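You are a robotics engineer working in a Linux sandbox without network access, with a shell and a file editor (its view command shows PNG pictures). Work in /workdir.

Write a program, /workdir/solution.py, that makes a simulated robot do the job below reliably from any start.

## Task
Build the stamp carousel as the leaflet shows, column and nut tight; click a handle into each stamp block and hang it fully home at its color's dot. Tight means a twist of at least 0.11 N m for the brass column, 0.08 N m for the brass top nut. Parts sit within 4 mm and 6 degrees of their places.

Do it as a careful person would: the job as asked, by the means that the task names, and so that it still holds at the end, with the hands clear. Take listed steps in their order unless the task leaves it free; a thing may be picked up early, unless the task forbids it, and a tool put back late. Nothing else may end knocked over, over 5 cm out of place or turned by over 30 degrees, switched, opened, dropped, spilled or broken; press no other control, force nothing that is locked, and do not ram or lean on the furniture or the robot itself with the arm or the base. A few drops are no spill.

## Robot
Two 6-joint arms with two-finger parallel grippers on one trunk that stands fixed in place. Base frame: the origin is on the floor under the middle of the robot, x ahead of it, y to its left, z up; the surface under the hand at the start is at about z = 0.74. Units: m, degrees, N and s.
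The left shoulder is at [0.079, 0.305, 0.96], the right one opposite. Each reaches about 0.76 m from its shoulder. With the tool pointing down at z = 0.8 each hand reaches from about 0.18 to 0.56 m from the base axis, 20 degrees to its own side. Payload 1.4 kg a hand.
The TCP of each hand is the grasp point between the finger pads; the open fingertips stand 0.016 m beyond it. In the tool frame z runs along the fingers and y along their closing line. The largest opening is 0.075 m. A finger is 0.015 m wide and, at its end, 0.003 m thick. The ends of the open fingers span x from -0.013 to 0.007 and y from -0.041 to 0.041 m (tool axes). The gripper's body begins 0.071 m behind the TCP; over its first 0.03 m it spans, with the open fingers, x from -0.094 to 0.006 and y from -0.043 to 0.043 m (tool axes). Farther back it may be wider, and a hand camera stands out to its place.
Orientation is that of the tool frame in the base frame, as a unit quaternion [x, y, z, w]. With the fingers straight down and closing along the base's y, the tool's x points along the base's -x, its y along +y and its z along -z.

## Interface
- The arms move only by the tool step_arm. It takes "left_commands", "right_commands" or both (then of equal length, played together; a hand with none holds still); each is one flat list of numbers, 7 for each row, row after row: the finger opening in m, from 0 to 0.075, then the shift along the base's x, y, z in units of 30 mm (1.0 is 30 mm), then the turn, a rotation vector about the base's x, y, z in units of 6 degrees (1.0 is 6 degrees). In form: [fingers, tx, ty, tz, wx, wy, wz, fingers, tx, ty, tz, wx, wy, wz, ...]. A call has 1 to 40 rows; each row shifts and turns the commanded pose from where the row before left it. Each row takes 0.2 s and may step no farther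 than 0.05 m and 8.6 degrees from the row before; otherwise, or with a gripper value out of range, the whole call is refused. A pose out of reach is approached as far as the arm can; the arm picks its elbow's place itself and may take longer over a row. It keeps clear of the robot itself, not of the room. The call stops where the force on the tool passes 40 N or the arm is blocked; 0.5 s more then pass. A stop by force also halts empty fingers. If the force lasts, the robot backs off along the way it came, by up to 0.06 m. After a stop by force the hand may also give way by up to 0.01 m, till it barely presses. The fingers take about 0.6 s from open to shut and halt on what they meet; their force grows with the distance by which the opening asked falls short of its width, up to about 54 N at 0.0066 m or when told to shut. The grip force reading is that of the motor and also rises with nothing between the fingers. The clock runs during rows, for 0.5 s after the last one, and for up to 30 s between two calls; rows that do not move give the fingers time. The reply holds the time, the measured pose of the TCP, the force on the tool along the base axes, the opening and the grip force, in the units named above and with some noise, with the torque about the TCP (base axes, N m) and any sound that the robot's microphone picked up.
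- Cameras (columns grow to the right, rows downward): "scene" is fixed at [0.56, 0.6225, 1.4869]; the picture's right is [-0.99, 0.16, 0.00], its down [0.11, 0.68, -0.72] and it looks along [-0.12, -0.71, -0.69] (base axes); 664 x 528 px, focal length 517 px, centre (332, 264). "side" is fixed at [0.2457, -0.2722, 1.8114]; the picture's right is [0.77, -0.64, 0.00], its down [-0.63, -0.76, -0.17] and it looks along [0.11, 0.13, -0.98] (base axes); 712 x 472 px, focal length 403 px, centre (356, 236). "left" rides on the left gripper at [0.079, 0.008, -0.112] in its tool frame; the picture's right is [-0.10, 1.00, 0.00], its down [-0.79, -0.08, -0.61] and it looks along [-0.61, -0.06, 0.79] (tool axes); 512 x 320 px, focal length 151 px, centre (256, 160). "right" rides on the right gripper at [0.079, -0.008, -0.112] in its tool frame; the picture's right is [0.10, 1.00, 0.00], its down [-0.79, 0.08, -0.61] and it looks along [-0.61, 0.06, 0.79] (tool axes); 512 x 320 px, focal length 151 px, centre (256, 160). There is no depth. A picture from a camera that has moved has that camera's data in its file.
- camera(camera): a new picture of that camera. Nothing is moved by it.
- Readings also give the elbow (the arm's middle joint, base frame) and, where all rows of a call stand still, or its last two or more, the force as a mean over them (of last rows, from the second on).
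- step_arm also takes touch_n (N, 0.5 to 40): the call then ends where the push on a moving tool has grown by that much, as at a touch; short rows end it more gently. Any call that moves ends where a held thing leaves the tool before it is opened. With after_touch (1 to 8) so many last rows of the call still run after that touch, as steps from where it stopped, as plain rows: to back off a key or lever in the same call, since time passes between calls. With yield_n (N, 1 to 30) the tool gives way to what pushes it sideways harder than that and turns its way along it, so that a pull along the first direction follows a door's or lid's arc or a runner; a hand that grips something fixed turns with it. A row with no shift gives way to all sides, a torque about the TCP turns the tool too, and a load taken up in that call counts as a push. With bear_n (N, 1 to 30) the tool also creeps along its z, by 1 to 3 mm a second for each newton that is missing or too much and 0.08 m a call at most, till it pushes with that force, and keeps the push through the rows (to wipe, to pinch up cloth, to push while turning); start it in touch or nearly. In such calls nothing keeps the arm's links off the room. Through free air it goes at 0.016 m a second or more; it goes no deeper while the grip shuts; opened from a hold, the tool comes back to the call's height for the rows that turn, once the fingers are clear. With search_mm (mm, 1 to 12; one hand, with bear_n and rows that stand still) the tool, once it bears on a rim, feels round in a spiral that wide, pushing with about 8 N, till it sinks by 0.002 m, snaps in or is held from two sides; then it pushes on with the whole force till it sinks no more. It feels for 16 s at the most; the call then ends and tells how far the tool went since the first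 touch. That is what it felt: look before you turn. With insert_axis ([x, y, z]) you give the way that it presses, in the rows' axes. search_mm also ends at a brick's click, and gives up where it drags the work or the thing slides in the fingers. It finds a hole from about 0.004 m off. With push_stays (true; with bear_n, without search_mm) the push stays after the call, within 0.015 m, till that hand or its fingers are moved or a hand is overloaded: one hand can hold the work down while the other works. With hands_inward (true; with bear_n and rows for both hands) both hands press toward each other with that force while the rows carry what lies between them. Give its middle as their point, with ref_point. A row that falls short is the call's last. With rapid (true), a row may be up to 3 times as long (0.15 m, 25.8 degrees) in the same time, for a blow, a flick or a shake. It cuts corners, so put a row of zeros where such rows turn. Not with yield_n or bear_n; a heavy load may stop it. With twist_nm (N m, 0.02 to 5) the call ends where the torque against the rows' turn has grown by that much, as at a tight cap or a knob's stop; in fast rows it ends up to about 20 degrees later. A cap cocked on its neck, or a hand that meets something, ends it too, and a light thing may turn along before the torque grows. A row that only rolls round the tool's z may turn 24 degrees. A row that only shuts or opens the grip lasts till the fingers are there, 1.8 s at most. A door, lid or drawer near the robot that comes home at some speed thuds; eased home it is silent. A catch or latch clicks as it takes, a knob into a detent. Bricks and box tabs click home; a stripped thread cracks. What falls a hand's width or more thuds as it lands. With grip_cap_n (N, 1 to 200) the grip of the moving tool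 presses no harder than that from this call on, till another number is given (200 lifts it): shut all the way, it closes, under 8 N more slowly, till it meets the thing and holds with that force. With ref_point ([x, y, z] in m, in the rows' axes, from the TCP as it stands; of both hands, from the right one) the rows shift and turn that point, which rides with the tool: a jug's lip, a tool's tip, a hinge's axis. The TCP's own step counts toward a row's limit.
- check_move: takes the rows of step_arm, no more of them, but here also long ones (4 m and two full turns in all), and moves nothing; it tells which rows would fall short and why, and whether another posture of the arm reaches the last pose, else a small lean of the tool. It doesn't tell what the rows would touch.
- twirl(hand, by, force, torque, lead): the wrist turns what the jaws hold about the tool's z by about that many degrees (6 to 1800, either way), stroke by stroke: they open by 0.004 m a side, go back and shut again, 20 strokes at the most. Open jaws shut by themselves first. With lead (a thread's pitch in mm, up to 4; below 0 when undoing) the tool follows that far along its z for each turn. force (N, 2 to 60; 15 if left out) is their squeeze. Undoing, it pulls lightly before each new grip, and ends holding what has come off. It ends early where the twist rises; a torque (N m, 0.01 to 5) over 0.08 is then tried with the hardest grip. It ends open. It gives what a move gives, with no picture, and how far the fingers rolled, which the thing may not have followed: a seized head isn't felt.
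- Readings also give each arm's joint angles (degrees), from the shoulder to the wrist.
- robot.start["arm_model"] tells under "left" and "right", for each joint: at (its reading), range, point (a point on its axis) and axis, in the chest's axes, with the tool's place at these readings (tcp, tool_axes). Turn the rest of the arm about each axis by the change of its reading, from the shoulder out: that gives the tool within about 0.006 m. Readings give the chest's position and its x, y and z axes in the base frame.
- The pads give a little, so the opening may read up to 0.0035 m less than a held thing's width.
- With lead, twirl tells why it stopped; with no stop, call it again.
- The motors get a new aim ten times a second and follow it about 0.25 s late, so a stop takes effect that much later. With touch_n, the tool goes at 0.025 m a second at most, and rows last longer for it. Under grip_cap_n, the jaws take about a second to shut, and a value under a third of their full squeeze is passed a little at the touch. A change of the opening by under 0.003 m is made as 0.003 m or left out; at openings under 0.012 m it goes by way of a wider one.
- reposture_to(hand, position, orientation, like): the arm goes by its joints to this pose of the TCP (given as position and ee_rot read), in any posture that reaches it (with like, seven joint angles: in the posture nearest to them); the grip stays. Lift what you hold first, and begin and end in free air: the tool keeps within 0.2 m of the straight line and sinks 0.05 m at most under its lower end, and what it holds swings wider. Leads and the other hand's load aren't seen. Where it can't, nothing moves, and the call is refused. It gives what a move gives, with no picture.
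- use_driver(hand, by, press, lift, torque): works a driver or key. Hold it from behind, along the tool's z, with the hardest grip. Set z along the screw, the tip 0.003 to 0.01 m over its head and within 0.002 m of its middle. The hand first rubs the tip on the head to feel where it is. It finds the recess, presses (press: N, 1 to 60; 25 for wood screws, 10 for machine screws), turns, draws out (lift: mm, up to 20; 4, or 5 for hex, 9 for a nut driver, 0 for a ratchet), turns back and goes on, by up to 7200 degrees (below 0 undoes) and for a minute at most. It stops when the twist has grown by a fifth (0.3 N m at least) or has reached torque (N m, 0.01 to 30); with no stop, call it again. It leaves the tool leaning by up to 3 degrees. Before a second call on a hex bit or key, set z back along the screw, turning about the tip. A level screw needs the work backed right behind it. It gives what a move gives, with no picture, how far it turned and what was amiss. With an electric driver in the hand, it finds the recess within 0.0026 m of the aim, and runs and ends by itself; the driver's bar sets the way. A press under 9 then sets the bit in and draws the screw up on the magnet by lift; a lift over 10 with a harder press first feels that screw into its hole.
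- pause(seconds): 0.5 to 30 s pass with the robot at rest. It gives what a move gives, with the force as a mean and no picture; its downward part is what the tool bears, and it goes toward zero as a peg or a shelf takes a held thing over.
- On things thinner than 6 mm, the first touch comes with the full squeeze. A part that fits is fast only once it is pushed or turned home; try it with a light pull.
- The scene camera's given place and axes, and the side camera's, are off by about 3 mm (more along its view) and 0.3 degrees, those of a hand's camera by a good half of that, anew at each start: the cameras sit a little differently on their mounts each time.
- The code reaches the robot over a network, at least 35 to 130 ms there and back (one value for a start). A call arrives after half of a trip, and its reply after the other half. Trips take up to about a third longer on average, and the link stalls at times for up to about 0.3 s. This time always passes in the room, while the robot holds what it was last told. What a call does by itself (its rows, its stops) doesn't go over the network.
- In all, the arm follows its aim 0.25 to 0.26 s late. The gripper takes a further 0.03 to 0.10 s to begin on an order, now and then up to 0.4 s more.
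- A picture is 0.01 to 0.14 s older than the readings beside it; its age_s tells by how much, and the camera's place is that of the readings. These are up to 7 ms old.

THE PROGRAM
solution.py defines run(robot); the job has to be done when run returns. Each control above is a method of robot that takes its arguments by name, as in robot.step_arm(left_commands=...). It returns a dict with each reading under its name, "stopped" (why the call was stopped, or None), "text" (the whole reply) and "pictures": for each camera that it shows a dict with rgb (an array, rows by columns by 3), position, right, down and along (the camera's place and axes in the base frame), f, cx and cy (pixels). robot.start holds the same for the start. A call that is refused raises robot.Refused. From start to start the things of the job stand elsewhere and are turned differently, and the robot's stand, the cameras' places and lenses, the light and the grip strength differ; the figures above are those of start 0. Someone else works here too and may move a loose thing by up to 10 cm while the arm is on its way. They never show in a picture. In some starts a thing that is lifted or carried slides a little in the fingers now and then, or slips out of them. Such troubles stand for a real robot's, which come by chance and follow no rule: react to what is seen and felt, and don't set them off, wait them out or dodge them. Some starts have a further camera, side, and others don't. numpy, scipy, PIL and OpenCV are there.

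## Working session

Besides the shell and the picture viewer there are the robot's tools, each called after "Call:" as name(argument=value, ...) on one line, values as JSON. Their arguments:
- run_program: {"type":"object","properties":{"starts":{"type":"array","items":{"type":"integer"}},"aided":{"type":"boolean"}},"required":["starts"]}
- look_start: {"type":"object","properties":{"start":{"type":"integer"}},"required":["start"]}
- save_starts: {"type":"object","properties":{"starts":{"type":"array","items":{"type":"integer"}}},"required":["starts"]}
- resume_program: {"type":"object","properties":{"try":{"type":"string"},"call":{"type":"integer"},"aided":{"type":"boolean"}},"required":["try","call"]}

Start 0 reads:
time_s: 0.0
left_position: [0.3081, 0.3738, 0.9493]
left_ee_rot: [0.001, 1.0, 0.004, -0.006]
left_ft_force: [-0.2, 0.1, -0.4]
left_ft_torque: [0.0, 0.01, -0.03]
left_grip_width: 0.0749
left_gripper_force: 0.0
left_joint angles: [-13.8, 7.3, 0.0, 103.9, 69.4, 90.6, -14.0]
left_elbow: [0.112, 0.3131, 1.222]
right_position: [0.2673, -0.2901, 1.0121]
right_ee_rot: [0.001, 1.0, 0.003, 0.001]
right_ft_force: [0.6, 0.6, 0.1]
right_ft_torque: [0.02, 0.03, 0.01]
right_grip_width: 0.0749
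right_gripper_force: 0.1
right_joint angles: [2.0, -4.2, 0.0, 101.4, 82.8, 89.7, 2.2]
right_elbow: [0.06, -0.2999, 1.2231]
chest position: [0.0, 0.0, 0.9598]
chest axes: [[1.0, 0.0, 0.0], [0.0, 1.0, 0.0], [0.0, 0.0, 1.0]]
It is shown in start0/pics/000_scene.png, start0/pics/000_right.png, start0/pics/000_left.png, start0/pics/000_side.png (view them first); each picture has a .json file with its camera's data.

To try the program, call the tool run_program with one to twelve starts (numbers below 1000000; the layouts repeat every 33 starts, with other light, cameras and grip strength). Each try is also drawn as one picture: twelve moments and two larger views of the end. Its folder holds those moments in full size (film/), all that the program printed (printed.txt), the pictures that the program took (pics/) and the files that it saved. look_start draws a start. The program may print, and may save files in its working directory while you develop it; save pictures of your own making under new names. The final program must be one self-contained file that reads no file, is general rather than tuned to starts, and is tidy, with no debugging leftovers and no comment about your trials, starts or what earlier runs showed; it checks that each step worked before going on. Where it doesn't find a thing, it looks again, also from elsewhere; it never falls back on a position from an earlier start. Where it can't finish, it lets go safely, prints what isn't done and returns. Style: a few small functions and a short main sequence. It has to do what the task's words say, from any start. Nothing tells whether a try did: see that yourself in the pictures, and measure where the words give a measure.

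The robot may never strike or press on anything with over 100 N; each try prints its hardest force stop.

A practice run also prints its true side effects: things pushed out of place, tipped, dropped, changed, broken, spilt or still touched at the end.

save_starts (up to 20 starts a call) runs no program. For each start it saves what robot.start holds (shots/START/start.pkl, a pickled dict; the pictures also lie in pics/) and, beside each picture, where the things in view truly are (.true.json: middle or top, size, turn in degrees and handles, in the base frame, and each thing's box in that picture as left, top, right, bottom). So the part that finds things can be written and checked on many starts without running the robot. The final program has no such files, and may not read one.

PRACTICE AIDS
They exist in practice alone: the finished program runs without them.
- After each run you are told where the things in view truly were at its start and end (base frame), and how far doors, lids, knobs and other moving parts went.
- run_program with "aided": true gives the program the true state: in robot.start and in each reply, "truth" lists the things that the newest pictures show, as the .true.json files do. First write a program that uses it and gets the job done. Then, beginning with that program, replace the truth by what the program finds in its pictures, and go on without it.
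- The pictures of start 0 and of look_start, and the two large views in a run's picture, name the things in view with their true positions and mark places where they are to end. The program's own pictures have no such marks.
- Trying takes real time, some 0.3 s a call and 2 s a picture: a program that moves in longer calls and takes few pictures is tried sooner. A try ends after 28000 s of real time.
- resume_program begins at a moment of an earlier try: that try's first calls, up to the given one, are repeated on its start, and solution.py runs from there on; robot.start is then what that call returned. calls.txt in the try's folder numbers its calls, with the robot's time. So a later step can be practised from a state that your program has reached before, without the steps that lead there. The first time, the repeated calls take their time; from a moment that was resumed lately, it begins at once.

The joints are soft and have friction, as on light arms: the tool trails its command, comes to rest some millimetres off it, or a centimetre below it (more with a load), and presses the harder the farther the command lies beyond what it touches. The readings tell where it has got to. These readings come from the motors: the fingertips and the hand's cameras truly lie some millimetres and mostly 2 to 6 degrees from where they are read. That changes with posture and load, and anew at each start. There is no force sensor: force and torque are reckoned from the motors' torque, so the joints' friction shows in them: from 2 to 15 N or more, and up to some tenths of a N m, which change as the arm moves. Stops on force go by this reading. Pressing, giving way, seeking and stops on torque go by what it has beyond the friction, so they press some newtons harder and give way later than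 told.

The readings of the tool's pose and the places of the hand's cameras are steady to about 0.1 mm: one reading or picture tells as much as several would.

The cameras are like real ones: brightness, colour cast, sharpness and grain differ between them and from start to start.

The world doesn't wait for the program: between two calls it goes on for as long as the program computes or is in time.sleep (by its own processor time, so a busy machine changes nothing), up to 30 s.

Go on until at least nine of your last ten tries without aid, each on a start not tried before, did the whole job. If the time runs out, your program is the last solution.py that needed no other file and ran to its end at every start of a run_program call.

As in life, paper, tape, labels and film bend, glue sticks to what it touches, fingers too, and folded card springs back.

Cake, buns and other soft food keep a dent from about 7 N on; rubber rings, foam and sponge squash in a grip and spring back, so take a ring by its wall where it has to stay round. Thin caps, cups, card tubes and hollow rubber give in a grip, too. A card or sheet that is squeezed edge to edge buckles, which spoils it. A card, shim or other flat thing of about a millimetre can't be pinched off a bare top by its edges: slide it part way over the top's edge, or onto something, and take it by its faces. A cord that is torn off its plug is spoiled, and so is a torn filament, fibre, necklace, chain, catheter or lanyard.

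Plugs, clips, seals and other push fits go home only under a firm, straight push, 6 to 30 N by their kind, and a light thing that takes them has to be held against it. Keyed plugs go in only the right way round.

```bash
cd /workdir; ls -laR . | head -50; cat start0/pics/*.json; nproc; free -g; python3 -V; pip list 2>/dev/null
```

```text
.:
total 16
drwxr-xr-x  4 agent agent 4096 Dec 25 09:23 .
drwxr-xr-x 22 root  root  4096 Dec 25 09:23 ..
drwxr-xr-x  2 agent agent 4096 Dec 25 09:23 pics
drwxr-xr-x  3 agent agent 4096 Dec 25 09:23 start0

./pics:
total 8
drwxr-xr-x 2 agent agent 4096 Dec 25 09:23 .
drwxr-xr-x 4 agent agent 4096 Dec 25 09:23 ..

./start0:
total 12
drwxr-xr-x 3 agent agent 4096 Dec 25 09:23 .
drwxr-xr-x 4 agent agent 4096 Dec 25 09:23 ..
drwxr-xr-x 2 agent agent 4096 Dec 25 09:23 pics

./start0/pics:
total 1464
drwxr-xr-x 2 agent agent   4096 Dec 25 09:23 .
drwxr-xr-x 3 agent agent   4096 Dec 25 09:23 ..
-rw-r--r-- 1 agent agent    197 Jan  1  1970 000_left.json
-rw-r--r-- 1 agent agent 204611 Jan  1  1970 000_left.png
-rw-r--r-- 1 agent agent    198 Jan  1  1970 000_right.json
-rw-r--r-- 1 agent agent 247534 Jan  1  1970 000_right.png
-rw-r--r-- 1 agent agent    195 Jan  1  1970 000_scene.json
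-rw-r--r-- 1 agent agent 558027 Jan  1  1970 000_scene.png
-rw-r--r-- 1 agent agent    198 Jan  1  1970 000_side.json
-rw-r--r-- 1 agent agent 456668 Jan  1  1970 000_side.png
{"position": [0.2305, 0.3813, 1.0622], "right": [0.1009, 0.9949, 0.0073], "down": [0.794, -0.0849, 0.6019], "along": [0.5994, -0.055, -0.7985], "f": 150.6, "cx": 256.0, "cy": 160.0, "age_s": 0.039}{"position": [0.188, -0.2973, 1.1241], "right": [-0.0944, 0.9955, 0.0062], "down": [0.7857, 0.0707, 0.6146], "along": [0.6114, 0.0629, -0.7888], "f": 150.6, "cx": 256.0, "cy": 160.0, "age_s": 0.039}{"position": [0.56, 0.6225, 1.4869], "right": [-0.9867, 0.1627, 0.0], "down": [0.1126, 0.6828, -0.7219], "along": [-0.1174, -0.7122, -0.692], "f": 516.9, "cx": 332.0, "cy": 264.0, "age_s": 0.053}{"position": [0.2457, -0.2722, 1.8114], "right": [0.769, -0.6392, 0.0], "down": [-0.6294, -0.7572, -0.1748], "along": [0.1118, 0.1344, -0.9846], "f": 403.0, "cx": 356.0, "cy": 236.0, "age_s": 0.065}2
               total        used        free      shared  buff/cache   available
Mem:               3           0           3           0           0           3
Swap:              0           0           0
Python 3.13.15
```

View /workdir/start0/pics/000_scene.png

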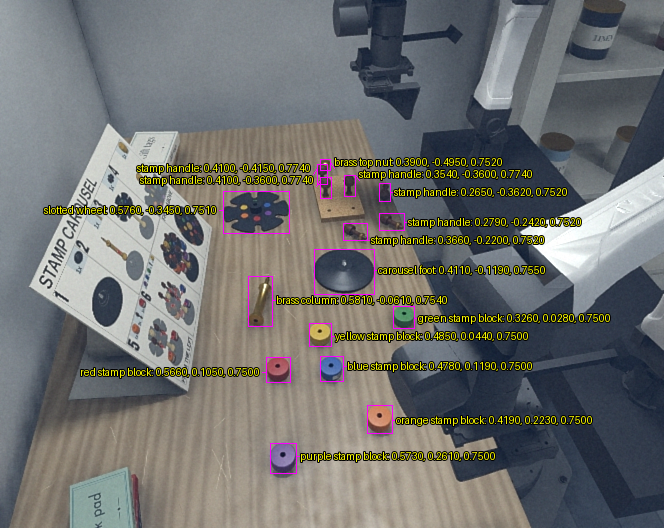

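View /workdir/start0/pics/000_right.png

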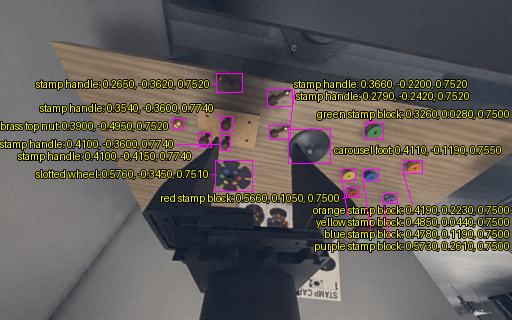

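View /workdir/start0/pics/000_left.png

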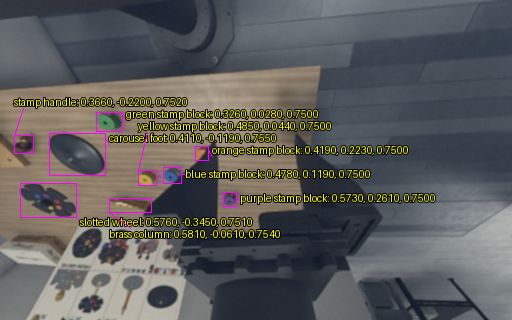

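View /workdir/start0/pics/000_side.png

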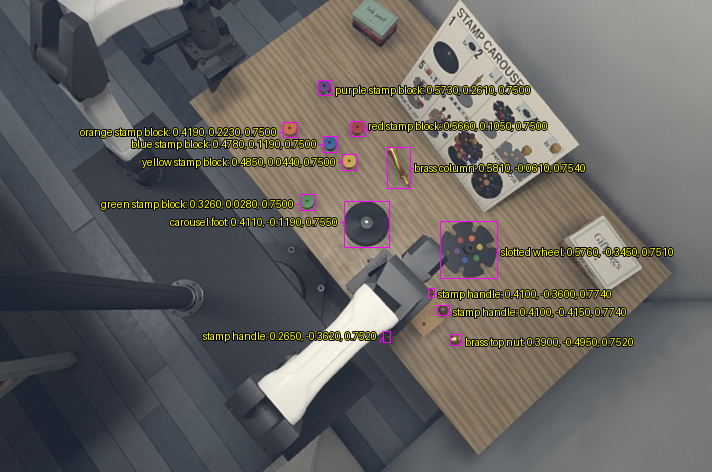

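Call:
save_starts(starts=[0,1,2,3,4,5,6,7,8,9,10,11,12,13,14,15,16,17,18,19])

```text
shots/0: start.pkl, pics/000_scene.true.json, pics/000_right.true.json, pics/000_left.true.json, pics/000_side.true.json
shots/1: start.pkl, pics/000_scene.true.json, pics/000_right.true.json, pics/000_left.true.json, pics/000_side.true.json
shots/2: start.pkl, pics/000_scene.true.json, pics/000_right.true.json, pics/000_left.true.json, pics/000_side.true.json
shots/3: start.pkl, pics/000_scene.true.json, pics/000_right.true.json, pics/000_left.true.json, pics/000_side.true.json
shots/4: start.pkl, pics/000_scene.true.json, pics/000_right.true.json, pics/000_left.true.json, pics/000_side.true.json
shots/5: start.pkl, pics/000_scene.true.json, pics/000_right.true.json, pics/000_left.true.json, pics/000_side.true.json
shots/6: start.pkl, pics/000_scene.true.json, pics/000_right.true.json, pics/000_left.true.json, pics/000_side.true.json
shots/7: start.pkl, pics/000_scene.true.json, pics/000_right.true.json, pics/000_left.true.json, pics/000_side.true.json
shots/8: start.pkl, pics/000_scene.true.json, pics/000_right.true.json, pics/000_left.true.json, pics/000_side.true.json
shots/9: start.pkl, pics/000_scene.true.json, pics/000_right.true.json, pics/000_left.true.json, pics/000_side.true.json
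shots/10: start.pkl, pics/000_scene.true.json, pics/000_right.true.json, pics/000_left.true.json, pics/000_side.true.json
shots/11: start.pkl, pics/000_scene.true.json, pics/000_right.true.json, pics/000_left.true.json, pics/000_side.true.json
shots/12: start.pkl, pics/000_scene.true.json, pics/000_right.true.json, pics/000_left.true.json, pics/000_side.true.json
shots/13: start.pkl, pics/000_scene.true.json, pics/000_right.true.json, pics/000_left.true.json, pics/000_side.true.json
shots/14: start.pkl, pics/000_scene.true.json, pics/000_right.true.json, pics/000_left.true.json, pics/000_side.true.json
shots/15: start.pkl, pics/000_scene.true.json, pics/000_right.true.json, pics/000_left.true.json, pics/000_side.true.json
shots/16: start.pkl, pics/000_scene.true.json, pics/000_right.true.json, pics/000_left.true.json, pics/000_side.true.json
shots/17: start.pkl, pics/000_scene.true.json, pics/000_right.true.json, pics/000_left.true.json, pics/000_side.true.json
shots/18: start.pkl, pics/000_scene.true.json, pics/000_right.true.json, pics/000_left.true.json, pics/000_side.true.json
shots/19: start.pkl, pics/000_scene.true.json, pics/000_right.true.json, pics/000_left.true.json, pics/000_side.true.json
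```

```bash
cd /workdir; ls -R shots | head -60; python3 -c "
import numpy, scipy, cv2, PIL; print(numpy.__version__, scipy.__version__, cv2.__version__, PIL.__version__)
try:
    import matplotlib; print('mpl')
except Exception as e: print(e)
"
```

```text
shots:
0
1
10
11
12
13
14
15
16
17
18
19
2
3
4
5
6
7
8
9

shots/0:
pics
start.pkl

shots/0/pics:
000_left.json
000_left.png
000_left.true.json
000_right.json
000_right.png
000_right.true.json
000_scene.json
000_scene.png
000_scene.true.json
000_side.json
000_side.png
000_side.true.json

shots/1:
pics
start.pkl

shots/1/pics:
000_left.json
000_left.png
000_left.true.json
000_right.json
000_right.png
000_right.true.json
000_scene.json
000_scene.png
000_scene.true.json
000_side.json
000_side.png
000_side.true.json

shots/10:
pics
2.3.5 1.16.1 4.12.0 12.3.0
No module named 'matplotlib'
```

Call:
save_starts(starts=[20,21,22,23,24,25,26,27,28,29,30,31,32,33,34,35,36,37,38,39])

```text
shots/20: start.pkl, pics/000_scene.true.json, pics/000_right.true.json, pics/000_left.true.json, pics/000_side.true.json
shots/21: start.pkl, pics/000_scene.true.json, pics/000_right.true.json, pics/000_left.true.json, pics/000_side.true.json
shots/22: start.pkl, pics/000_scene.true.json, pics/000_right.true.json, pics/000_left.true.json, pics/000_side.true.json
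shots/23: start.pkl, pics/000_scene.true.json, pics/000_right.true.json, pics/000_left.true.json, pics/000_side.true.json
shots/24: start.pkl, pics/000_scene.true.json, pics/000_right.true.json, pics/000_left.true.json, pics/000_side.true.json
shots/25: start.pkl, pics/000_scene.true.json, pics/000_right.true.json, pics/000_left.true.json, pics/000_side.true.json
shots/26: start.pkl, pics/000_scene.true.json, pics/000_right.true.json, pics/000_left.true.json, pics/000_side.true.json
shots/27: start.pkl, pics/000_scene.true.json, pics/000_right.true.json, pics/000_left.true.json, pics/000_side.true.json
shots/28: start.pkl, pics/000_scene.true.json, pics/000_right.true.json, pics/000_left.true.json, pics/000_side.true.json
shots/29: start.pkl, pics/000_scene.true.json, pics/000_right.true.json, pics/000_left.true.json, pics/000_side.true.json
shots/30: start.pkl, pics/000_scene.true.json, pics/000_right.true.json, pics/000_left.true.json, pics/000_side.true.json
shots/31: start.pkl, pics/000_scene.true.json, pics/000_right.true.json, pics/000_left.true.json, pics/000_side.true.json
shots/32: start.pkl, pics/000_scene.true.json, pics/000_right.true.json, pics/000_left.true.json, pics/000_side.true.json
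shots/33: start.pkl, pics/000_scene.true.json, pics/000_right.true.json, pics/000_left.true.json, pics/000_side.true.json
shots/34: start.pkl, pics/000_scene.true.json, pics/000_right.true.json, pics/000_left.true.json, pics/000_side.true.json
shots/35: start.pkl, pics/000_scene.true.json, pics/000_right.true.json, pics/000_left.true.json, pics/000_side.true.json
shots/36: start.pkl, pics/000_scene.true.json, pics/000_right.true.json, pics/000_left.true.json, pics/000_side.true.json
shots/37: start.pkl, pics/000_scene.true.json, pics/000_right.true.json, pics/000_left.true.json, pics/000_side.true.json
shots/38: start.pkl, pics/000_scene.true.json, pics/000_right.true.json, pics/000_left.true.json, pics/000_side.true.json
shots/39: start.pkl, pics/000_scene.true.json, pics/000_right.true.json, pics/000_left.true.json, pics/000_side.true.json
```

```bash
cd /workdir; cat shots/0/pics/000_scene.true.json; echo; python3 -c "
import pickle
s=pickle.load(open('shots/0/start.pkl','rb'))
for k,v in s.items():
    if k=='pictures':
        for c,p in v.items(): print(c,{a:(b if a!='rgb' else b.shape) for a,b in p.items()})
    else: print(k,':',v)
"
```

```text
{"time_s": 0.0, "things": [{"name": "carousel foot", "centre": [0.411, -0.119, 0.755], "size": [0.124, 0.124, 0.03], "yaw": 92.0, "tilt": 0, "foot_top_z": [0.74, 0.77], "box": [314, 249, 374, 294]}, {"name": "slotted wheel", "centre": [0.576, -0.345, 0.751], "size": [0.152, 0.15, 0.022], "yaw": -180.0, "tilt": 0, "foot_top_z": [0.74, 0.762], "box": [223, 191, 289, 233]}, {"name": "red stamp block", "centre": [0.566, 0.105, 0.75], "size": [0.038, 0.038, 0.021], "yaw": -48.0, "tilt": 0, "foot_top_z": [0.74, 0.761], "box": [266, 357, 290, 382]}, {"name": "orange stamp block", "centre": [0.419, 0.223, 0.75], "size": [0.038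, 0.038, 0.021], "yaw": -15.0, "tilt": 0, "foot_top_z": [0.74, 0.761], "box": [367, 405, 392, 433]}, {"name": "yellow stamp block", "centre": [0.485, 0.044, 0.75], "size": [0.038, 0.038, 0.021], "yaw": -45.0, "tilt": 0, "foot_top_z": [0.74, 0.761], "box": [309, 323, 331, 346]}, {"name": "green stamp block", "centre": [0.326, 0.028, 0.75], "size": [0.038, 0.038, 0.021], "yaw": -67.0, "tilt": 0, "foot_top_z": [0.74, 0.761], "box": [393, 306, 414, 328]}, {"name": "blue stamp block", "centre": [0.478, 0.119, 0.75], "size": [0.038, 0.038, 0.021], "yaw": -121.0, "tilt": 0, "foot_top_z": [0.74, 0.761], "box": [320, 356, 343, 381]}, {"name": "purple stamp block", "centre": [0.573, 0.261, 0.75], "size": [0.038, 0.038, 0.021], "yaw": -67.0, "tilt": 0, "foot_top_z": [0.74, 0.761], "box": [270, 443, 296, 473]}, {"name": "brass column", "centre": [0.581, -0.061, 0.754], "size": [0.03, 0.03, 0.117], "yaw": -106.0, "tilt": 91, "foot_top_z": [0.737, 0.77], "box": [248, 276, 272, 326]}, {"name": "brass top nut", "centre": [0.39, -0.495, 0.752], "size": [0.026, 0.026, 0.024], "yaw": 110.0, "tilt": 0, "foot_top_z": [0.74, 0.764], "box": [320, 159, 330, 170]}, {"name": "stamp handle", "centre": [0.279, -0.242, 0.752], "size": [0.025, 0.025, 0.059], "yaw": 129.0, "tilt": 90, "foot_top_z": [0.74, 0.765], "box": [379, 213, 404, 230]}, {"name": "stamp handle", "centre": [0.354, -0.36, 0.774], "size": [0.025, 0.025, 0.059], "yaw": -90.0, "tilt": 0, "foot_top_z": [0.745, 0.804], "box": [344, 175, 355, 196]}, {"name": "stamp handle", "centre": [0.265, -0.362, 0.752], "size": [0.025, 0.025, 0.059], "yaw": -156.0, "tilt": 90, "foot_top_z": [0.74, 0.765], "box": [379, 183, 390, 201]}, {"name": "stamp handle", "centre": [0.366, -0.22, 0.752], "size": [0.025, 0.025, 0.059], "yaw": 129.0, "tilt": 90, "foot_top_z":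 [0.74, 0.765], "box": [343, 223, 367, 240]}, {"name": "stamp handle", "centre": [0.41, -0.36, 0.774], "size": [0.025, 0.025, 0.059], "yaw": -90.0, "tilt": 0, "foot_top_z": [0.745, 0.804], "box": [320, 177, 331, 198]}, {"name": "stamp handle", "centre": [0.41, -0.415, 0.774], "size": [0.025, 0.025, 0.059], "yaw": -90.0, "tilt": 0, "foot_top_z": [0.745, 0.804], "box": [317, 164, 327, 184]}]}
stopped : None
text : time_s: 0.0
left_position: [0.3081, 0.3738, 0.9493]
left_ee_rot: [0.001, 1.0, 0.004, -0.006]
left_ft_force: [-0.2, 0.1, -0.4]
left_ft_torque: [0.0, 0.01, -0.03]
left_grip_width: 0.0749
left_gripper_force: 0.0
left_joint angles: [-13.8, 7.3, 0.0, 103.9, 69.4, 90.6, -14.0]
left_elbow: [0.112, 0.3131, 1.222]
right_position: [0.2673, -0.2901, 1.0121]
right_ee_rot: [0.001, 1.0, 0.003, 0.001]
right_ft_force: [0.6, 0.6, 0.1]
right_ft_torque: [0.02, 0.03, 0.01]
right_grip_width: 0.0749
right_gripper_force: 0.1
right_joint angles: [2.0, -4.2, 0.0, 101.4, 82.8, 89.7, 2.2]
right_elbow: [0.06, -0.2999, 1.2231]
chest position: [0.0, 0.0, 0.9598]
chest axes: [[1.0, 0.0, 0.0], [0.0, 1.0, 0.0], [0.0, 0.0, 1.0]]
time_s : 0.0
left_position : [0.3081, 0.3738, 0.9493]
left_ee_rot : [0.001, 1.0, 0.004, -0.006]
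left_ft_force : [-0.2, 0.1, -0.4]
left_ft_torque : [0.0, 0.01, -0.03]
left_grip_width : 0.0749
left_gripper_force : 0.0
left_joint angles : [-13.8, 7.3, 0.0, 103.9, 69.4, 90.6, -14.0]
left_elbow : [0.112, 0.3131, 1.222]
right_position : [0.2673, -0.2901, 1.0121]
right_ee_rot : [0.001, 1.0, 0.003, 0.001]
right_ft_force : [0.6, 0.6, 0.1]
right_ft_torque : [0.02, 0.03, 0.01]
right_grip_width : 0.0749
right_gripper_force : 0.1
right_joint angles : [2.0, -4.2, 0.0, 101.4, 82.8, 89.7, 2.2]
right_elbow : [0.06, -0.2999, 1.2231]
chest position : [0.0, 0.0, 0.9598]
chest axes : [[1.0, 0.0, 0.0], [0.0, 1.0, 0.0], [0.0, 0.0, 1.0]]
scene {'position': array([0.56  , 0.6225, 1.4869]), 'right': array([-0.9867,  0.1627,  0.    ]), 'down': array([ 0.1126,  0.6828, -0.7219]), 'along': array([-0.1174, -0.7122, -0.692 ]), 'f': 516.9, 'cx': 332.0, 'cy': 264.0, 'age_s': 0.053, 'rgb': (528, 664, 3)}
right {'position': array([ 0.188 , -0.2973,  1.1241]), 'right': array([-0.0944,  0.9955,  0.0062]), 'down': array([0.7857, 0.0707, 0.6146]), 'along': array([ 0.6114,  0.0629, -0.7888]), 'f': 150.6, 'cx': 256.0, 'cy': 160.0, 'age_s': 0.039, 'rgb': (320, 512, 3)}
left {'position': array([0.2305, 0.3813, 1.0622]), 'right': array([0.1009, 0.9949, 0.0073]), 'down': array([ 0.794 , -0.0849,  0.6019]), 'along': array([ 0.5994, -0.055 , -0.7985]), 'f': 150.6, 'cx': 256.0, 'cy': 160.0, 'age_s': 0.039, 'rgb': (320, 512, 3)}
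side {'position': array([ 0.2457, -0.2722,  1.8114]), 'right': array([ 0.769 , -0.6392,  0.    ]), 'down': array([-0.6294, -0.7572, -0.1748]), 'along': array([ 0.1118,  0.1344, -0.9846]), 'f': 403.0, 'cx': 356.0, 'cy': 236.0, 'age_s': 0.065, 'rgb': (472, 712, 3)}
arm_model : {'left': {'at': [-13.82, 7.35, 0.0, 103.88, 69.38, 90.6, -13.96], 'range': [[-148.0, 173.0], [-88.0, 118.0], [0.0, 0.0], [2.0, 175.0], [-88.0, 88.0], [2.0, 178.0], [-118.0, 118.0]], 'point': [[0.06, 0.3, -0.0409], [0.0794, 0.3048, 0.0], [0.0794, 0.3048, 0.0], [0.1122, 0.3128, 0.2618], [0.3551, 0.3726, 0.2291], [0.3927, 0.3818, 0.1546], [0.3538, 0.3727, 0.1198]], 'axis': [[0.0, 0.0, -1.0], [-0.2389, 0.9711, 0.0], [0.0, 0.0, 0.0], [-0.2389, 0.9711, 0.0], [-0.2389, 0.9711, 0.0], [0.971, 0.2388, -0.0106], [0.0128, -0.0076, 0.9999]], 'slides': [False, False, False, False, False, False, False], 'tcp': [0.3082, 0.3738, -0.0107], 'tool_axes': [[-0.9999, 0.0025, 0.0128], [0.0026, 1.0, 0.0075], [-0.0128, 0.0076, -0.9999]]}, 'right': {'at': [2.05, -4.24, 0.0, 101.36, 82.78, 89.68, 2.16], 'range': [[-148.0, 173.0], [-88.0, 118.0], [0.0, 0.0], [2.0, 175.0], [-88.0, 88.0], [2.0, 178.0], [-118.0, 118.0]], 'point': [[0.06, -0.3, -0.0409], [0.08, -0.2993, 0.0], [0.08, -0.2993, 0.0], [0.0605, -0.3, 0.2633], [0.3109, -0.291, 0.2924], [0.3505, -0.2896, 0.2185], [0.3111, -0.2908, 0.1831]], 'axis': [[0.0, 0.0, 1.0], [-0.0357, 0.9994, 0.0], [0.0, 0.0, 0.0], [-0.0357, 0.9994, 0.0], [-0.0357, 0.9994, 0.0], [-0.9994, -0.0357, -0.0017], [0.0015, 0.0056, -1.0]], 'slides': [False, False, False, False, False, False, False], 'tcp': [0.2673, -0.29, 0.0521], 'tool_axes': [[-1.0, 0.0021, -0.0015], [0.0021, 1.0, 0.0056], [0.0015, 0.0056, -1.0]]}}
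```

```bash
cd /workdir; mkdir -p dev tmp; cat > dev/common.py <<'E'
import pickle, json, numpy as np, cv2
from PIL import Image
def start(n): return pickle.load(open(f'/workdir/shots/{n}/start.pkl','rb'))
def truth(n):
    import glob
    out=[]
    for f in glob.glob(f'/workdir/shots/{n}/pics/*.true.json'):
        for t in json.load(open(f))['things']:
            if not any(t['name']==o['name'] and t['centre']==o['centre'] for o in out): out.append(t)
    return out
def save(a,name,scale=1):
    a=np.asarray(a)
    if scale!=1: a=cv2.resize(a,None,fx=scale,fy=scale,interpolation=cv2.INTER_CUBIC)
    Image.fromarray(a.astype(np.uint8)).save('/workdir/tmp/'+name)
def tile(ims,cols):
    h=max(i.shape[0] for i in ims); w=max(i.shape[1] for i in ims)
    rows=(len(ims)+cols-1)//cols
    out=np.zeros((rows*h,cols*w,3),np.uint8)
    for k,i in enumerate(ims):
        r,c=divmod(k,cols); out[r*h:r*h+i.shape[0],c*w:c*w+i.shape[1]]=i
    return out
E
cd dev; python3 -c "
from common import *
for n in range(40):
    s=start(n); T=truth(n)
    print(n, list(s['pictures']), [ (c,p['rgb'].shape[:2],round(p['f'])) for c,p in s['pictures'].items() if c in ('scene','right')], np.round(s['pictures']['scene']['position'],2), s['chest position'])
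    print('    ', [(t['name'].split()[-1],t['centre'],t['tilt']) for t in T if 'block' not in t['name'] and 'handle' not in t['name']], len([t for t in T if 'block' in t['name']]), [t['tilt'] for t in T if 'handle' in t['name']])
save(tile([start(n)['pictures']['scene']['rgb'] for n in range(6)],3),'a.png')
"
```

```text
0 ['scene', 'right', 'left', 'side'] [('scene', (528, 664), 517), ('right', (320, 512), 151)] [0.56 0.62 1.49] [0.0, 0.0, 0.9598]
     [('foot', [0.411, -0.119, 0.755], 0), ('wheel', [0.576, -0.345, 0.751], 0), ('column', [0.581, -0.061, 0.754], 91), ('nut', [0.39, -0.495, 0.752], 0)] 6 [90, 0, 90, 90, 0, 0]
1 ['scene', 'right', 'left', 'side'] [('scene', (528, 664), 592), ('right', (320, 512), 151)] [0.17 0.51 1.65] [0.0002, -0.0001, 0.9601]
     [('foot', [0.451, -0.095, 0.755], 0), ('wheel', [0.581, -0.45, 0.751], 0), ('column', [0.494, -0.258, 0.754], 91), ('nut', [0.335, -0.21, 0.752], 0)] 6 [90, 90, 90, 82, 0, 90]
2 ['scene', 'right', 'left', 'side'] [('scene', (528, 664), 552), ('right', (320, 512), 151)] [0.87 0.4  1.58] [0.0, 0.0001, 0.96]
     [('foot', [0.357, 0.062, 0.755], 0), ('wheel', [0.636, -0.382, 0.751], 0), ('column', [0.617, 0.082, 0.754], 91), ('nut', [0.563, -0.17, 0.752], 0)] 6 [90, 90, 0, 90, 0, 90]
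3 ['scene', 'right', 'left', 'side'] [('scene', (528, 664), 608), ('right', (320, 512), 151)] [0.53 0.67 1.45] [-0.0001, 0.0, 0.9599]
     [('foot', [0.453, -0.177, 0.755], 0), ('wheel', [0.598, -0.613, 0.751], 0), ('column', [0.687, -0.217, 0.754], 91), ('nut', [0.454, -0.566, 0.752], 0)] 6 [90, 82, 90, 90, 0, 90]
4 ['scene', 'right', 'left', 'side'] [('scene', (528, 664), 540), ('right', (320, 512), 151)] [ 0.8  -0.54  1.67] [0.0002, -0.0002, 0.9599]
     [('foot', [0.362, -0.016, 0.755], 0), ('wheel', [0.619, -0.354, 0.751], 0), ('column', [0.51, -0.034, 0.754], 91), ('nut', [0.484, -0.504, 0.752], 0)] 6 [90, 97, 90, 90, 0, 82]
5 ['scene', 'right', 'left', 'side'] [('scene', (528, 664), 677), ('right', (320, 512), 151)] [0.65 0.9  1.79] [-0.0002, 0.0, 0.9601]
     [('foot', [0.562, -0.007, 0.755], 0), ('wheel', [0.598, -0.322, 0.751], 0), ('column', [0.584, -0.155, 0.754], 91), ('nut', [0.51, -0.489, 0.752], 0)] 6 [90, 90, 90, 0, 0, 90]
6 ['scene', 'right', 'left', 'side'] [('scene', (528, 664), 704), ('right', (320, 512), 151)] [-0.05  0.26  1.7 ] [-0.0, 0.0001, 0.9602]
     [('foot', [0.625, -0.121, 0.755], 0), ('wheel', [0.735, -0.414, 0.751], 0), ('column', [0.445, -0.165, 0.753], 91), ('nut', [0.518, -0.602, 0.752], 0)] 6 [90, 90, 90, 82, 0, 0]
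7 ['scene', 'right', 'left', 'side'] [('scene', (528, 664), 518), ('right', (320, 512), 151)] [ 0.66 -0.69  1.62] [-0.0003, -0.0, 0.9598]
     [('foot', [0.538, -0.235, 0.755], 0), ('wheel', [0.644, -0.423, 0.751], 0), ('column', [0.473, -0.103, 0.754], 91), ('nut', [0.498, -0.51, 0.752], 0)] 6 [90, 90, 90, 97, 0, 90]
8 ['scene', 'right', 'left', 'side'] [('scene', (528, 664), 518), ('right', (320, 512), 151)] [0.31 0.55 1.65] [-0.0, 0.0002, 0.96]
     [('foot', [0.62, -0.117, 0.755], 0), ('wheel', [0.596, -0.318, 0.751], 0), ('column', [0.406, -0.081, 0.754], 91), ('nut', [0.509, -0.467, 0.752], 0)] 6 [90, 90, 0, 90, 0, 82]
9 ['scene', 'right', 'left', 'side'] [('scene', (528, 664), 619), ('right', (320, 512), 151)] [0.63 0.67 1.46] [0.0001, 0.0, 0.96]
     [('foot', [0.596, -0.186, 0.755], 0), ('wheel', [0.598, -0.458, 0.751], 0), ('column', [0.342, -0.125, 0.754], 91), ('nut', [0.453, -0.529, 0.752], 0)] 6 [90, 90, 90, 90, 90, 90]
10 ['scene', 'right', 'left', 'side'] [('scene', (528, 664), 679), ('right', (320, 512), 151)] [0.09 0.88 1.51] [-0.0002, -0.0001, 0.9601]
     [('foot', [0.505, 0.276, 0.755], 0), ('wheel', [0.581, -0.11, 0.751], 0), ('column', [0.426, -0.047, 0.754], 91), ('nut', [0.36, -0.26, 0.752], 0)] 6 [0, 0, 90, 90, 0, 90]
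11 ['scene', 'right', 'left', 'side'] [('scene', (528, 664), 626), ('right', (320, 512), 151)] [0.64 0.66 1.45] [0.0, 0.0002, 0.96]
     [('foot', [0.398, -0.054, 0.755], 0), ('wheel', [0.575, -0.413, 0.751], 0), ('column', [0.564, -0.19, 0.754], 91), ('nut', [0.329, -0.518, 0.752], 0)] 6 [90, 90, 90, 90, 0, 90]
12 ['scene', 'right', 'left', 'side'] [('scene', (528, 664), 477), ('right', (320, 512), 151)] [ 0.74 -0.67  1.63] [-0.0, -0.0, 0.96]
     [('foot', [0.639, -0.102, 0.755], 0), ('wheel', [0.62, -0.452, 0.751], 0), ('column', [0.397, -0.009, 0.754], 91), ('nut', [0.622, -0.209, 0.752], 0)] 6 [90, 0, 90, 90, 90, 90]
13 ['scene', 'right', 'left', 'side'] [('scene', (528, 664), 725), ('right', (320, 512), 151)] [0.7  0.84 1.88] [-0.0002, 0.0001, 0.9598]
     [('foot', [0.523, -0.024, 0.755], 0), ('wheel', [0.693, -0.221, 0.751], 0), ('column', [0.38, -0.031, 0.754], 91), ('nut', [0.527, -0.478, 0.752], 0)] 6 [90, 90, 90, 90, 90, 82]
14 ['scene', 'right', 'left', 'side'] [('scene', (528, 664), 724), ('right', (320, 512), 151)] [0.95 0.73 1.81] [-0.0001, -0.0, 0.9599]
     [('foot', [0.376, -0.184, 0.755], 0), ('wheel', [0.685, -0.524, 0.751], 0), ('column', [0.643, -0.163, 0.754], 91), ('nut', [0.549, -0.436, 0.752], 0)] 6 [90, 0, 90, 90, 0, 90]
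15 ['scene', 'right', 'left', 'side'] [('scene', (528, 664), 600), ('right', (320, 512), 151)] [0.29 0.55 1.66] [0.0, 0.0, 0.96]
     [('foot', [0.592, 0.001, 0.755], 0), ('wheel', [0.712, -0.341, 0.751], 0), ('column', [0.338, -0.332, 0.753], 91), ('nut', [0.527, -0.425, 0.752], 0)] 6 [90, 90, 0, 90, 90, 90]
16 ['scene', 'right', 'left', 'side'] [('scene', (528, 664), 725), ('right', (320, 512), 151)] [0.84 1.29 1.84] [-0.0001, 0.0001, 0.96]
     [('foot', [0.346, -0.148, 0.755], 0), ('wheel', [0.58, -0.346, 0.751], 0), ('column', [0.631, -0.07, 0.754], 91), ('nut', [0.567, -0.546, 0.752], 0)] 6 [90, 90, 90, 0, 90, 90]
17 ['scene', 'right', 'left', 'side'] [('scene', (528, 664), 513), ('right', (320, 512), 151)] [0.63 0.65 1.57] [0.0001, 0.0001, 0.96]
     [('foot', [0.468, 0.047, 0.755], 0), ('wheel', [0.591, -0.244, 0.751], 0), ('column', [0.609, -0.002, 0.754], 91), ('nut', [0.551, -0.407, 0.752], 0)] 6 [90, 90, 90, 83, 90, 90]
18 ['scene', 'right', 'left', 'side'] [('scene', (528, 664), 725), ('right', (320, 512), 151)] [0.66 0.8  1.81] [-0.0001, 0.0001, 0.96]
     [('foot', [0.426, -0.082, 0.755], 0), ('wheel', [0.54, -0.408, 0.751], 0), ('column', [0.53, -0.095, 0.754], 91), ('nut', [0.414, -0.464, 0.752], 0)] 6 [90, 90, 90, 0, 0, 90]
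19 ['scene', 'right', 'left', 'side'] [('scene', (528, 664), 565), ('right', (320, 512), 151)] [ 0.77 -0.66  1.67] [0.0, 0.0001, 0.9599]
     [('foot', [0.507, -0.144, 0.755], 0), ('wheel', [0.573, -0.453, 0.751], 0), ('column', [0.578, -0.321, 0.754], 91), ('nut', [0.525, -0.255, 0.752], 0)] 6 [90, 90, 90, 82, 90, 90]
20 ['scene', 'right', 'left', 'side'] [('scene', (528, 664), 569), ('right', (320, 512), 151)] [0.68 0.72 1.41] [0.0, -0.0001, 0.96]
     [('foot', [0.351, 0.065, 0.755], 0), ('wheel', [0.619, -0.3, 0.751], 0), ('column', [0.556, -0.474, 0.754], 91), ('nut', [0.47, -0.388, 0.752], 0)] 6 [90, 90, 90, 90, 82, 90]
21 ['scene', 'right', 'left', 'side'] [('scene', (528, 664), 516), ('right', (320, 512), 151)] [0.61 0.59 1.55] [-0.0, 0.0002, 0.9601]
     [('foot', [0.556, -0.212, 0.755], 0), ('wheel', [0.617, -0.593, 0.751], 0), ('column', [0.698, -0.038, 0.754], 91), ('nut', [0.467, -0.565, 0.752], 0)] 6 [90, 82, 90, 82, 0, 103]
22 ['scene', 'right', 'left', 'side'] [('scene', (528, 664), 551), ('right', (320, 512), 151)] [0.82 0.6  1.48] [-0.0, -0.0001, 0.9599]
     [('foot', [0.524, -0.111, 0.755], 0), ('wheel', [0.634, -0.417, 0.751], 0), ('column', [0.641, -0.041, 0.754], 91), ('nut', [0.304, -0.387, 0.752], 0)] 6 [90, 90, 82, 90, 0, 90]
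23 ['scene', 'right', 'left', 'side'] [('scene', (528, 664), 533), ('right', (320, 512), 151)] [0.56 0.74 1.5 ] [-0.0001, -0.0001, 0.96]
     [('foot', [0.557, -0.064, 0.755], 0), ('wheel', [0.576, -0.456, 0.751], 0), ('column', [0.619, -0.235, 0.754], 91), ('nut', [0.378, -0.459, 0.752], 0)] 6 [90, 0, 90, 90, 90, 90]
24 ['scene', 'right', 'left', 'side'] [('scene', (528, 664), 507), ('right', (320, 512), 151)] [0.61 0.68 1.56] [0.0, -0.0, 0.9599]
     [('foot', [0.394, -0.09, 0.755], 0), ('wheel', [0.571, -0.38, 0.751], 0), ('column', [0.558, -0.069, 0.754], 91), ('nut', [0.313, -0.508, 0.752], 0)] 6 [90, 0, 90, 90, 0, 0]
25 ['scene', 'right', 'left', 'side'] [('scene', (528, 664), 494), ('right', (320, 512), 151)] [ 0.79 -0.5   1.57] [0.0001, 0.0, 0.9601]
     [('foot', [0.585, 0.022, 0.755], 0), ('wheel', [0.629, -0.301, 0.751], 0), ('column', [0.416, 0.011, 0.754], 91), ('nut', [0.433, -0.06, 0.752], 0)] 6 [90, 90, 90, 90, 0, 0]
26 ['scene', 'right', 'left', 'side'] [('scene', (528, 664), 502), ('right', (320, 512), 151)] [ 0.61 -0.72  1.62] [-0.0001, 0.0002, 0.9599]
     [('foot', [0.517, -0.178, 0.755], 0), ('wheel', [0.646, -0.448, 0.751], 0), ('column', [0.341, -0.128, 0.753], 91), ('nut', [0.352, -0.561, 0.752], 0)] 6 [90, 90, 90, 90, 0, 90]
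27 ['scene', 'right', 'left', 'side'] [('scene', (528, 664), 610), ('right', (320, 512), 151)] [0.34 0.67 1.56] [-0.0001, 0.0001, 0.9602]
     [('foot', [0.403, -0.051, 0.755], 0), ('wheel', [0.685, -0.434, 0.751], 0), ('column', [0.628, -0.234, 0.754], 91), ('nut', [0.649, -0.114, 0.752], 0)] 6 [90, 0, 90, 90, 82, 90]
28 ['scene', 'right', 'left', 'side'] [('scene', (528, 664), 551), ('right', (320, 512), 151)] [ 0.71 -0.77  1.64] [-0.0001, -0.0, 0.9599]
     [('foot', [0.571, -0.114, 0.755], 0), ('wheel', [0.579, -0.487, 0.751], 0), ('column', [0.414, -0.589, 0.754], 91), ('nut', [0.293, -0.533, 0.752], 0)] 6 [90, 90, 90, 90, 0, 0]
29 ['scene', 'right', 'left', 'side'] [('scene', (528, 664), 546), ('right', (320, 512), 151)] [0.3  0.45 1.73] [-0.0001, 0.0001, 0.9599]
     [('foot', [0.505, -0.059, 0.755], 0), ('wheel', [0.729, -0.494, 0.751], 0), ('column', [0.643, -0.164, 0.754], 91), ('nut', [0.546, -0.539, 0.752], 0)] 6 [90, 0, 0, 90, 0, 90]
30 ['scene', 'right', 'left', 'side'] [('scene', (528, 664), 725), ('right', (320, 512), 151)] [0.04 1.02 1.54] [-0.0001, 0.0002, 0.96]
     [('foot', [0.476, -0.095, 0.755], 0), ('wheel', [0.569, -0.432, 0.751], 0), ('column', [0.513, -0.263, 0.754], 91), ('nut', [0.326, -0.478, 0.752], 0)] 6 [82, 90, 90, 90, 90, 0]
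31 ['scene', 'right', 'left', 'side'] [('scene', (528, 664), 641), ('right', (320, 512), 151)] [0.81 0.48 1.52] [-0.0002, 0.0, 0.96]
     [('foot', [0.314, 0.048, 0.755], 0), ('wheel', [0.563, -0.019, 0.751], 0), ('column', [0.341, -0.422, 0.754], 91), ('nut', [0.627, -0.156, 0.752], 0)] 6 [90, 97, 90, 82, 90, 0]
32 ['scene', 'right', 'left', 'side'] [('scene', (528, 664), 498), ('right', (320, 512), 151)] [ 0.87 -0.55  1.73] [-0.0, -0.0, 0.9598]
     [('foot', [0.516, -0.151, 0.755], 0), ('wheel', [0.729, -0.484, 0.751], 0), ('column', [0.679, -0.121, 0.754], 91), ('nut', [0.525, -0.536, 0.752], 0)] 6 [0, 97, 90, 90, 0, 90]
33 ['scene', 'right', 'left', 'side'] [('scene', (528, 664), 607), ('right', (320, 512), 151)] [0.08 0.38 1.67] [0.0001, 0.0, 0.96]
     [('foot', [0.411, -0.119, 0.755], 0), ('wheel', [0.576, -0.345, 0.751], 0), ('column', [0.581, -0.061, 0.754], 91), ('nut', [0.39, -0.495, 0.752], 0)] 6 [90, 0, 90, 90, 0, 0]
34 ['scene', 'right', 'left', 'side'] [('scene', (528, 664), 660), ('right', (320, 512), 151)] [-0.01  0.33  1.69] [0.0, -0.0001, 0.96]
     [('foot', [0.451, -0.095, 0.755], 0), ('wheel', [0.581, -0.45, 0.751], 0), ('column', [0.494, -0.258, 0.754], 91), ('nut', [0.335, -0.21, 0.752], 0)] 6 [90, 90, 90, 82, 0, 90]
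35 ['scene', 'right', 'left', 'side'] [('scene', (528, 664), 558), ('right', (320, 512), 151)] [0.69 0.65 1.45] [-0.0, -0.0, 0.96]
     [('foot', [0.357, 0.062, 0.755], 0), ('wheel', [0.636, -0.382, 0.751], 0), ('column', [0.617, 0.082, 0.754], 91), ('nut', [0.563, -0.17, 0.752], 0)] 6 [90, 90, 0, 90, 0, 90]
36 ['scene', 'right', 'left', 'side'] [('scene', (528, 664), 527), ('right', (320, 512), 151)] [0.59 0.49 1.66] [-0.0001, 0.0003, 0.9599]
     [('foot', [0.453, -0.177, 0.755], 0), ('wheel', [0.598, -0.613, 0.751], 0), ('column', [0.687, -0.217, 0.754], 91), ('nut', [0.454, -0.566, 0.752], 0)] 6 [90, 82, 90, 90, 0, 90]
37 ['scene', 'right', 'left', 'side'] [('scene', (528, 664), 552), ('right', (320, 512), 151)] [0.81 0.45 1.61] [-0.0001, -0.0001, 0.9598]
     [('foot', [0.362, -0.016, 0.755], 0), ('wheel', [0.619, -0.354, 0.751], 0), ('column', [0.51, -0.034, 0.754], 91), ('nut', [0.484, -0.504, 0.752], 0)] 6 [90, 97, 90, 90, 0, 82]
38 ['scene', 'right', 'left', 'side'] [('scene', (528, 664), 725), ('right', (320, 512), 151)] [0.56 1.08 1.57] [-0.0001, 0.0001, 0.96]
     [('foot', [0.562, -0.007, 0.755], 0), ('wheel', [0.598, -0.322, 0.751], 0), ('column', [0.584, -0.155, 0.754], 91), ('nut', [0.51, -0.489, 0.752], 0)] 6 [90, 90, 90, 0, 0, 90]
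39 ['scene', 'right', 'left', 'side'] [('scene', (528, 664), 556), ('right', (320, 512), 151)] [0.18 0.43 1.72] [0.0001, 0.0001, 0.9602]
     [('foot', [0.625, -0.121, 0.755], 0), ('wheel', [0.735, -0.414, 0.751], 0), ('column', [0.445, -0.165, 0.753], 91), ('nut', [0.518, -0.602, 0.752], 0)] 6 [90, 90, 90, 82, 0, 0]
```

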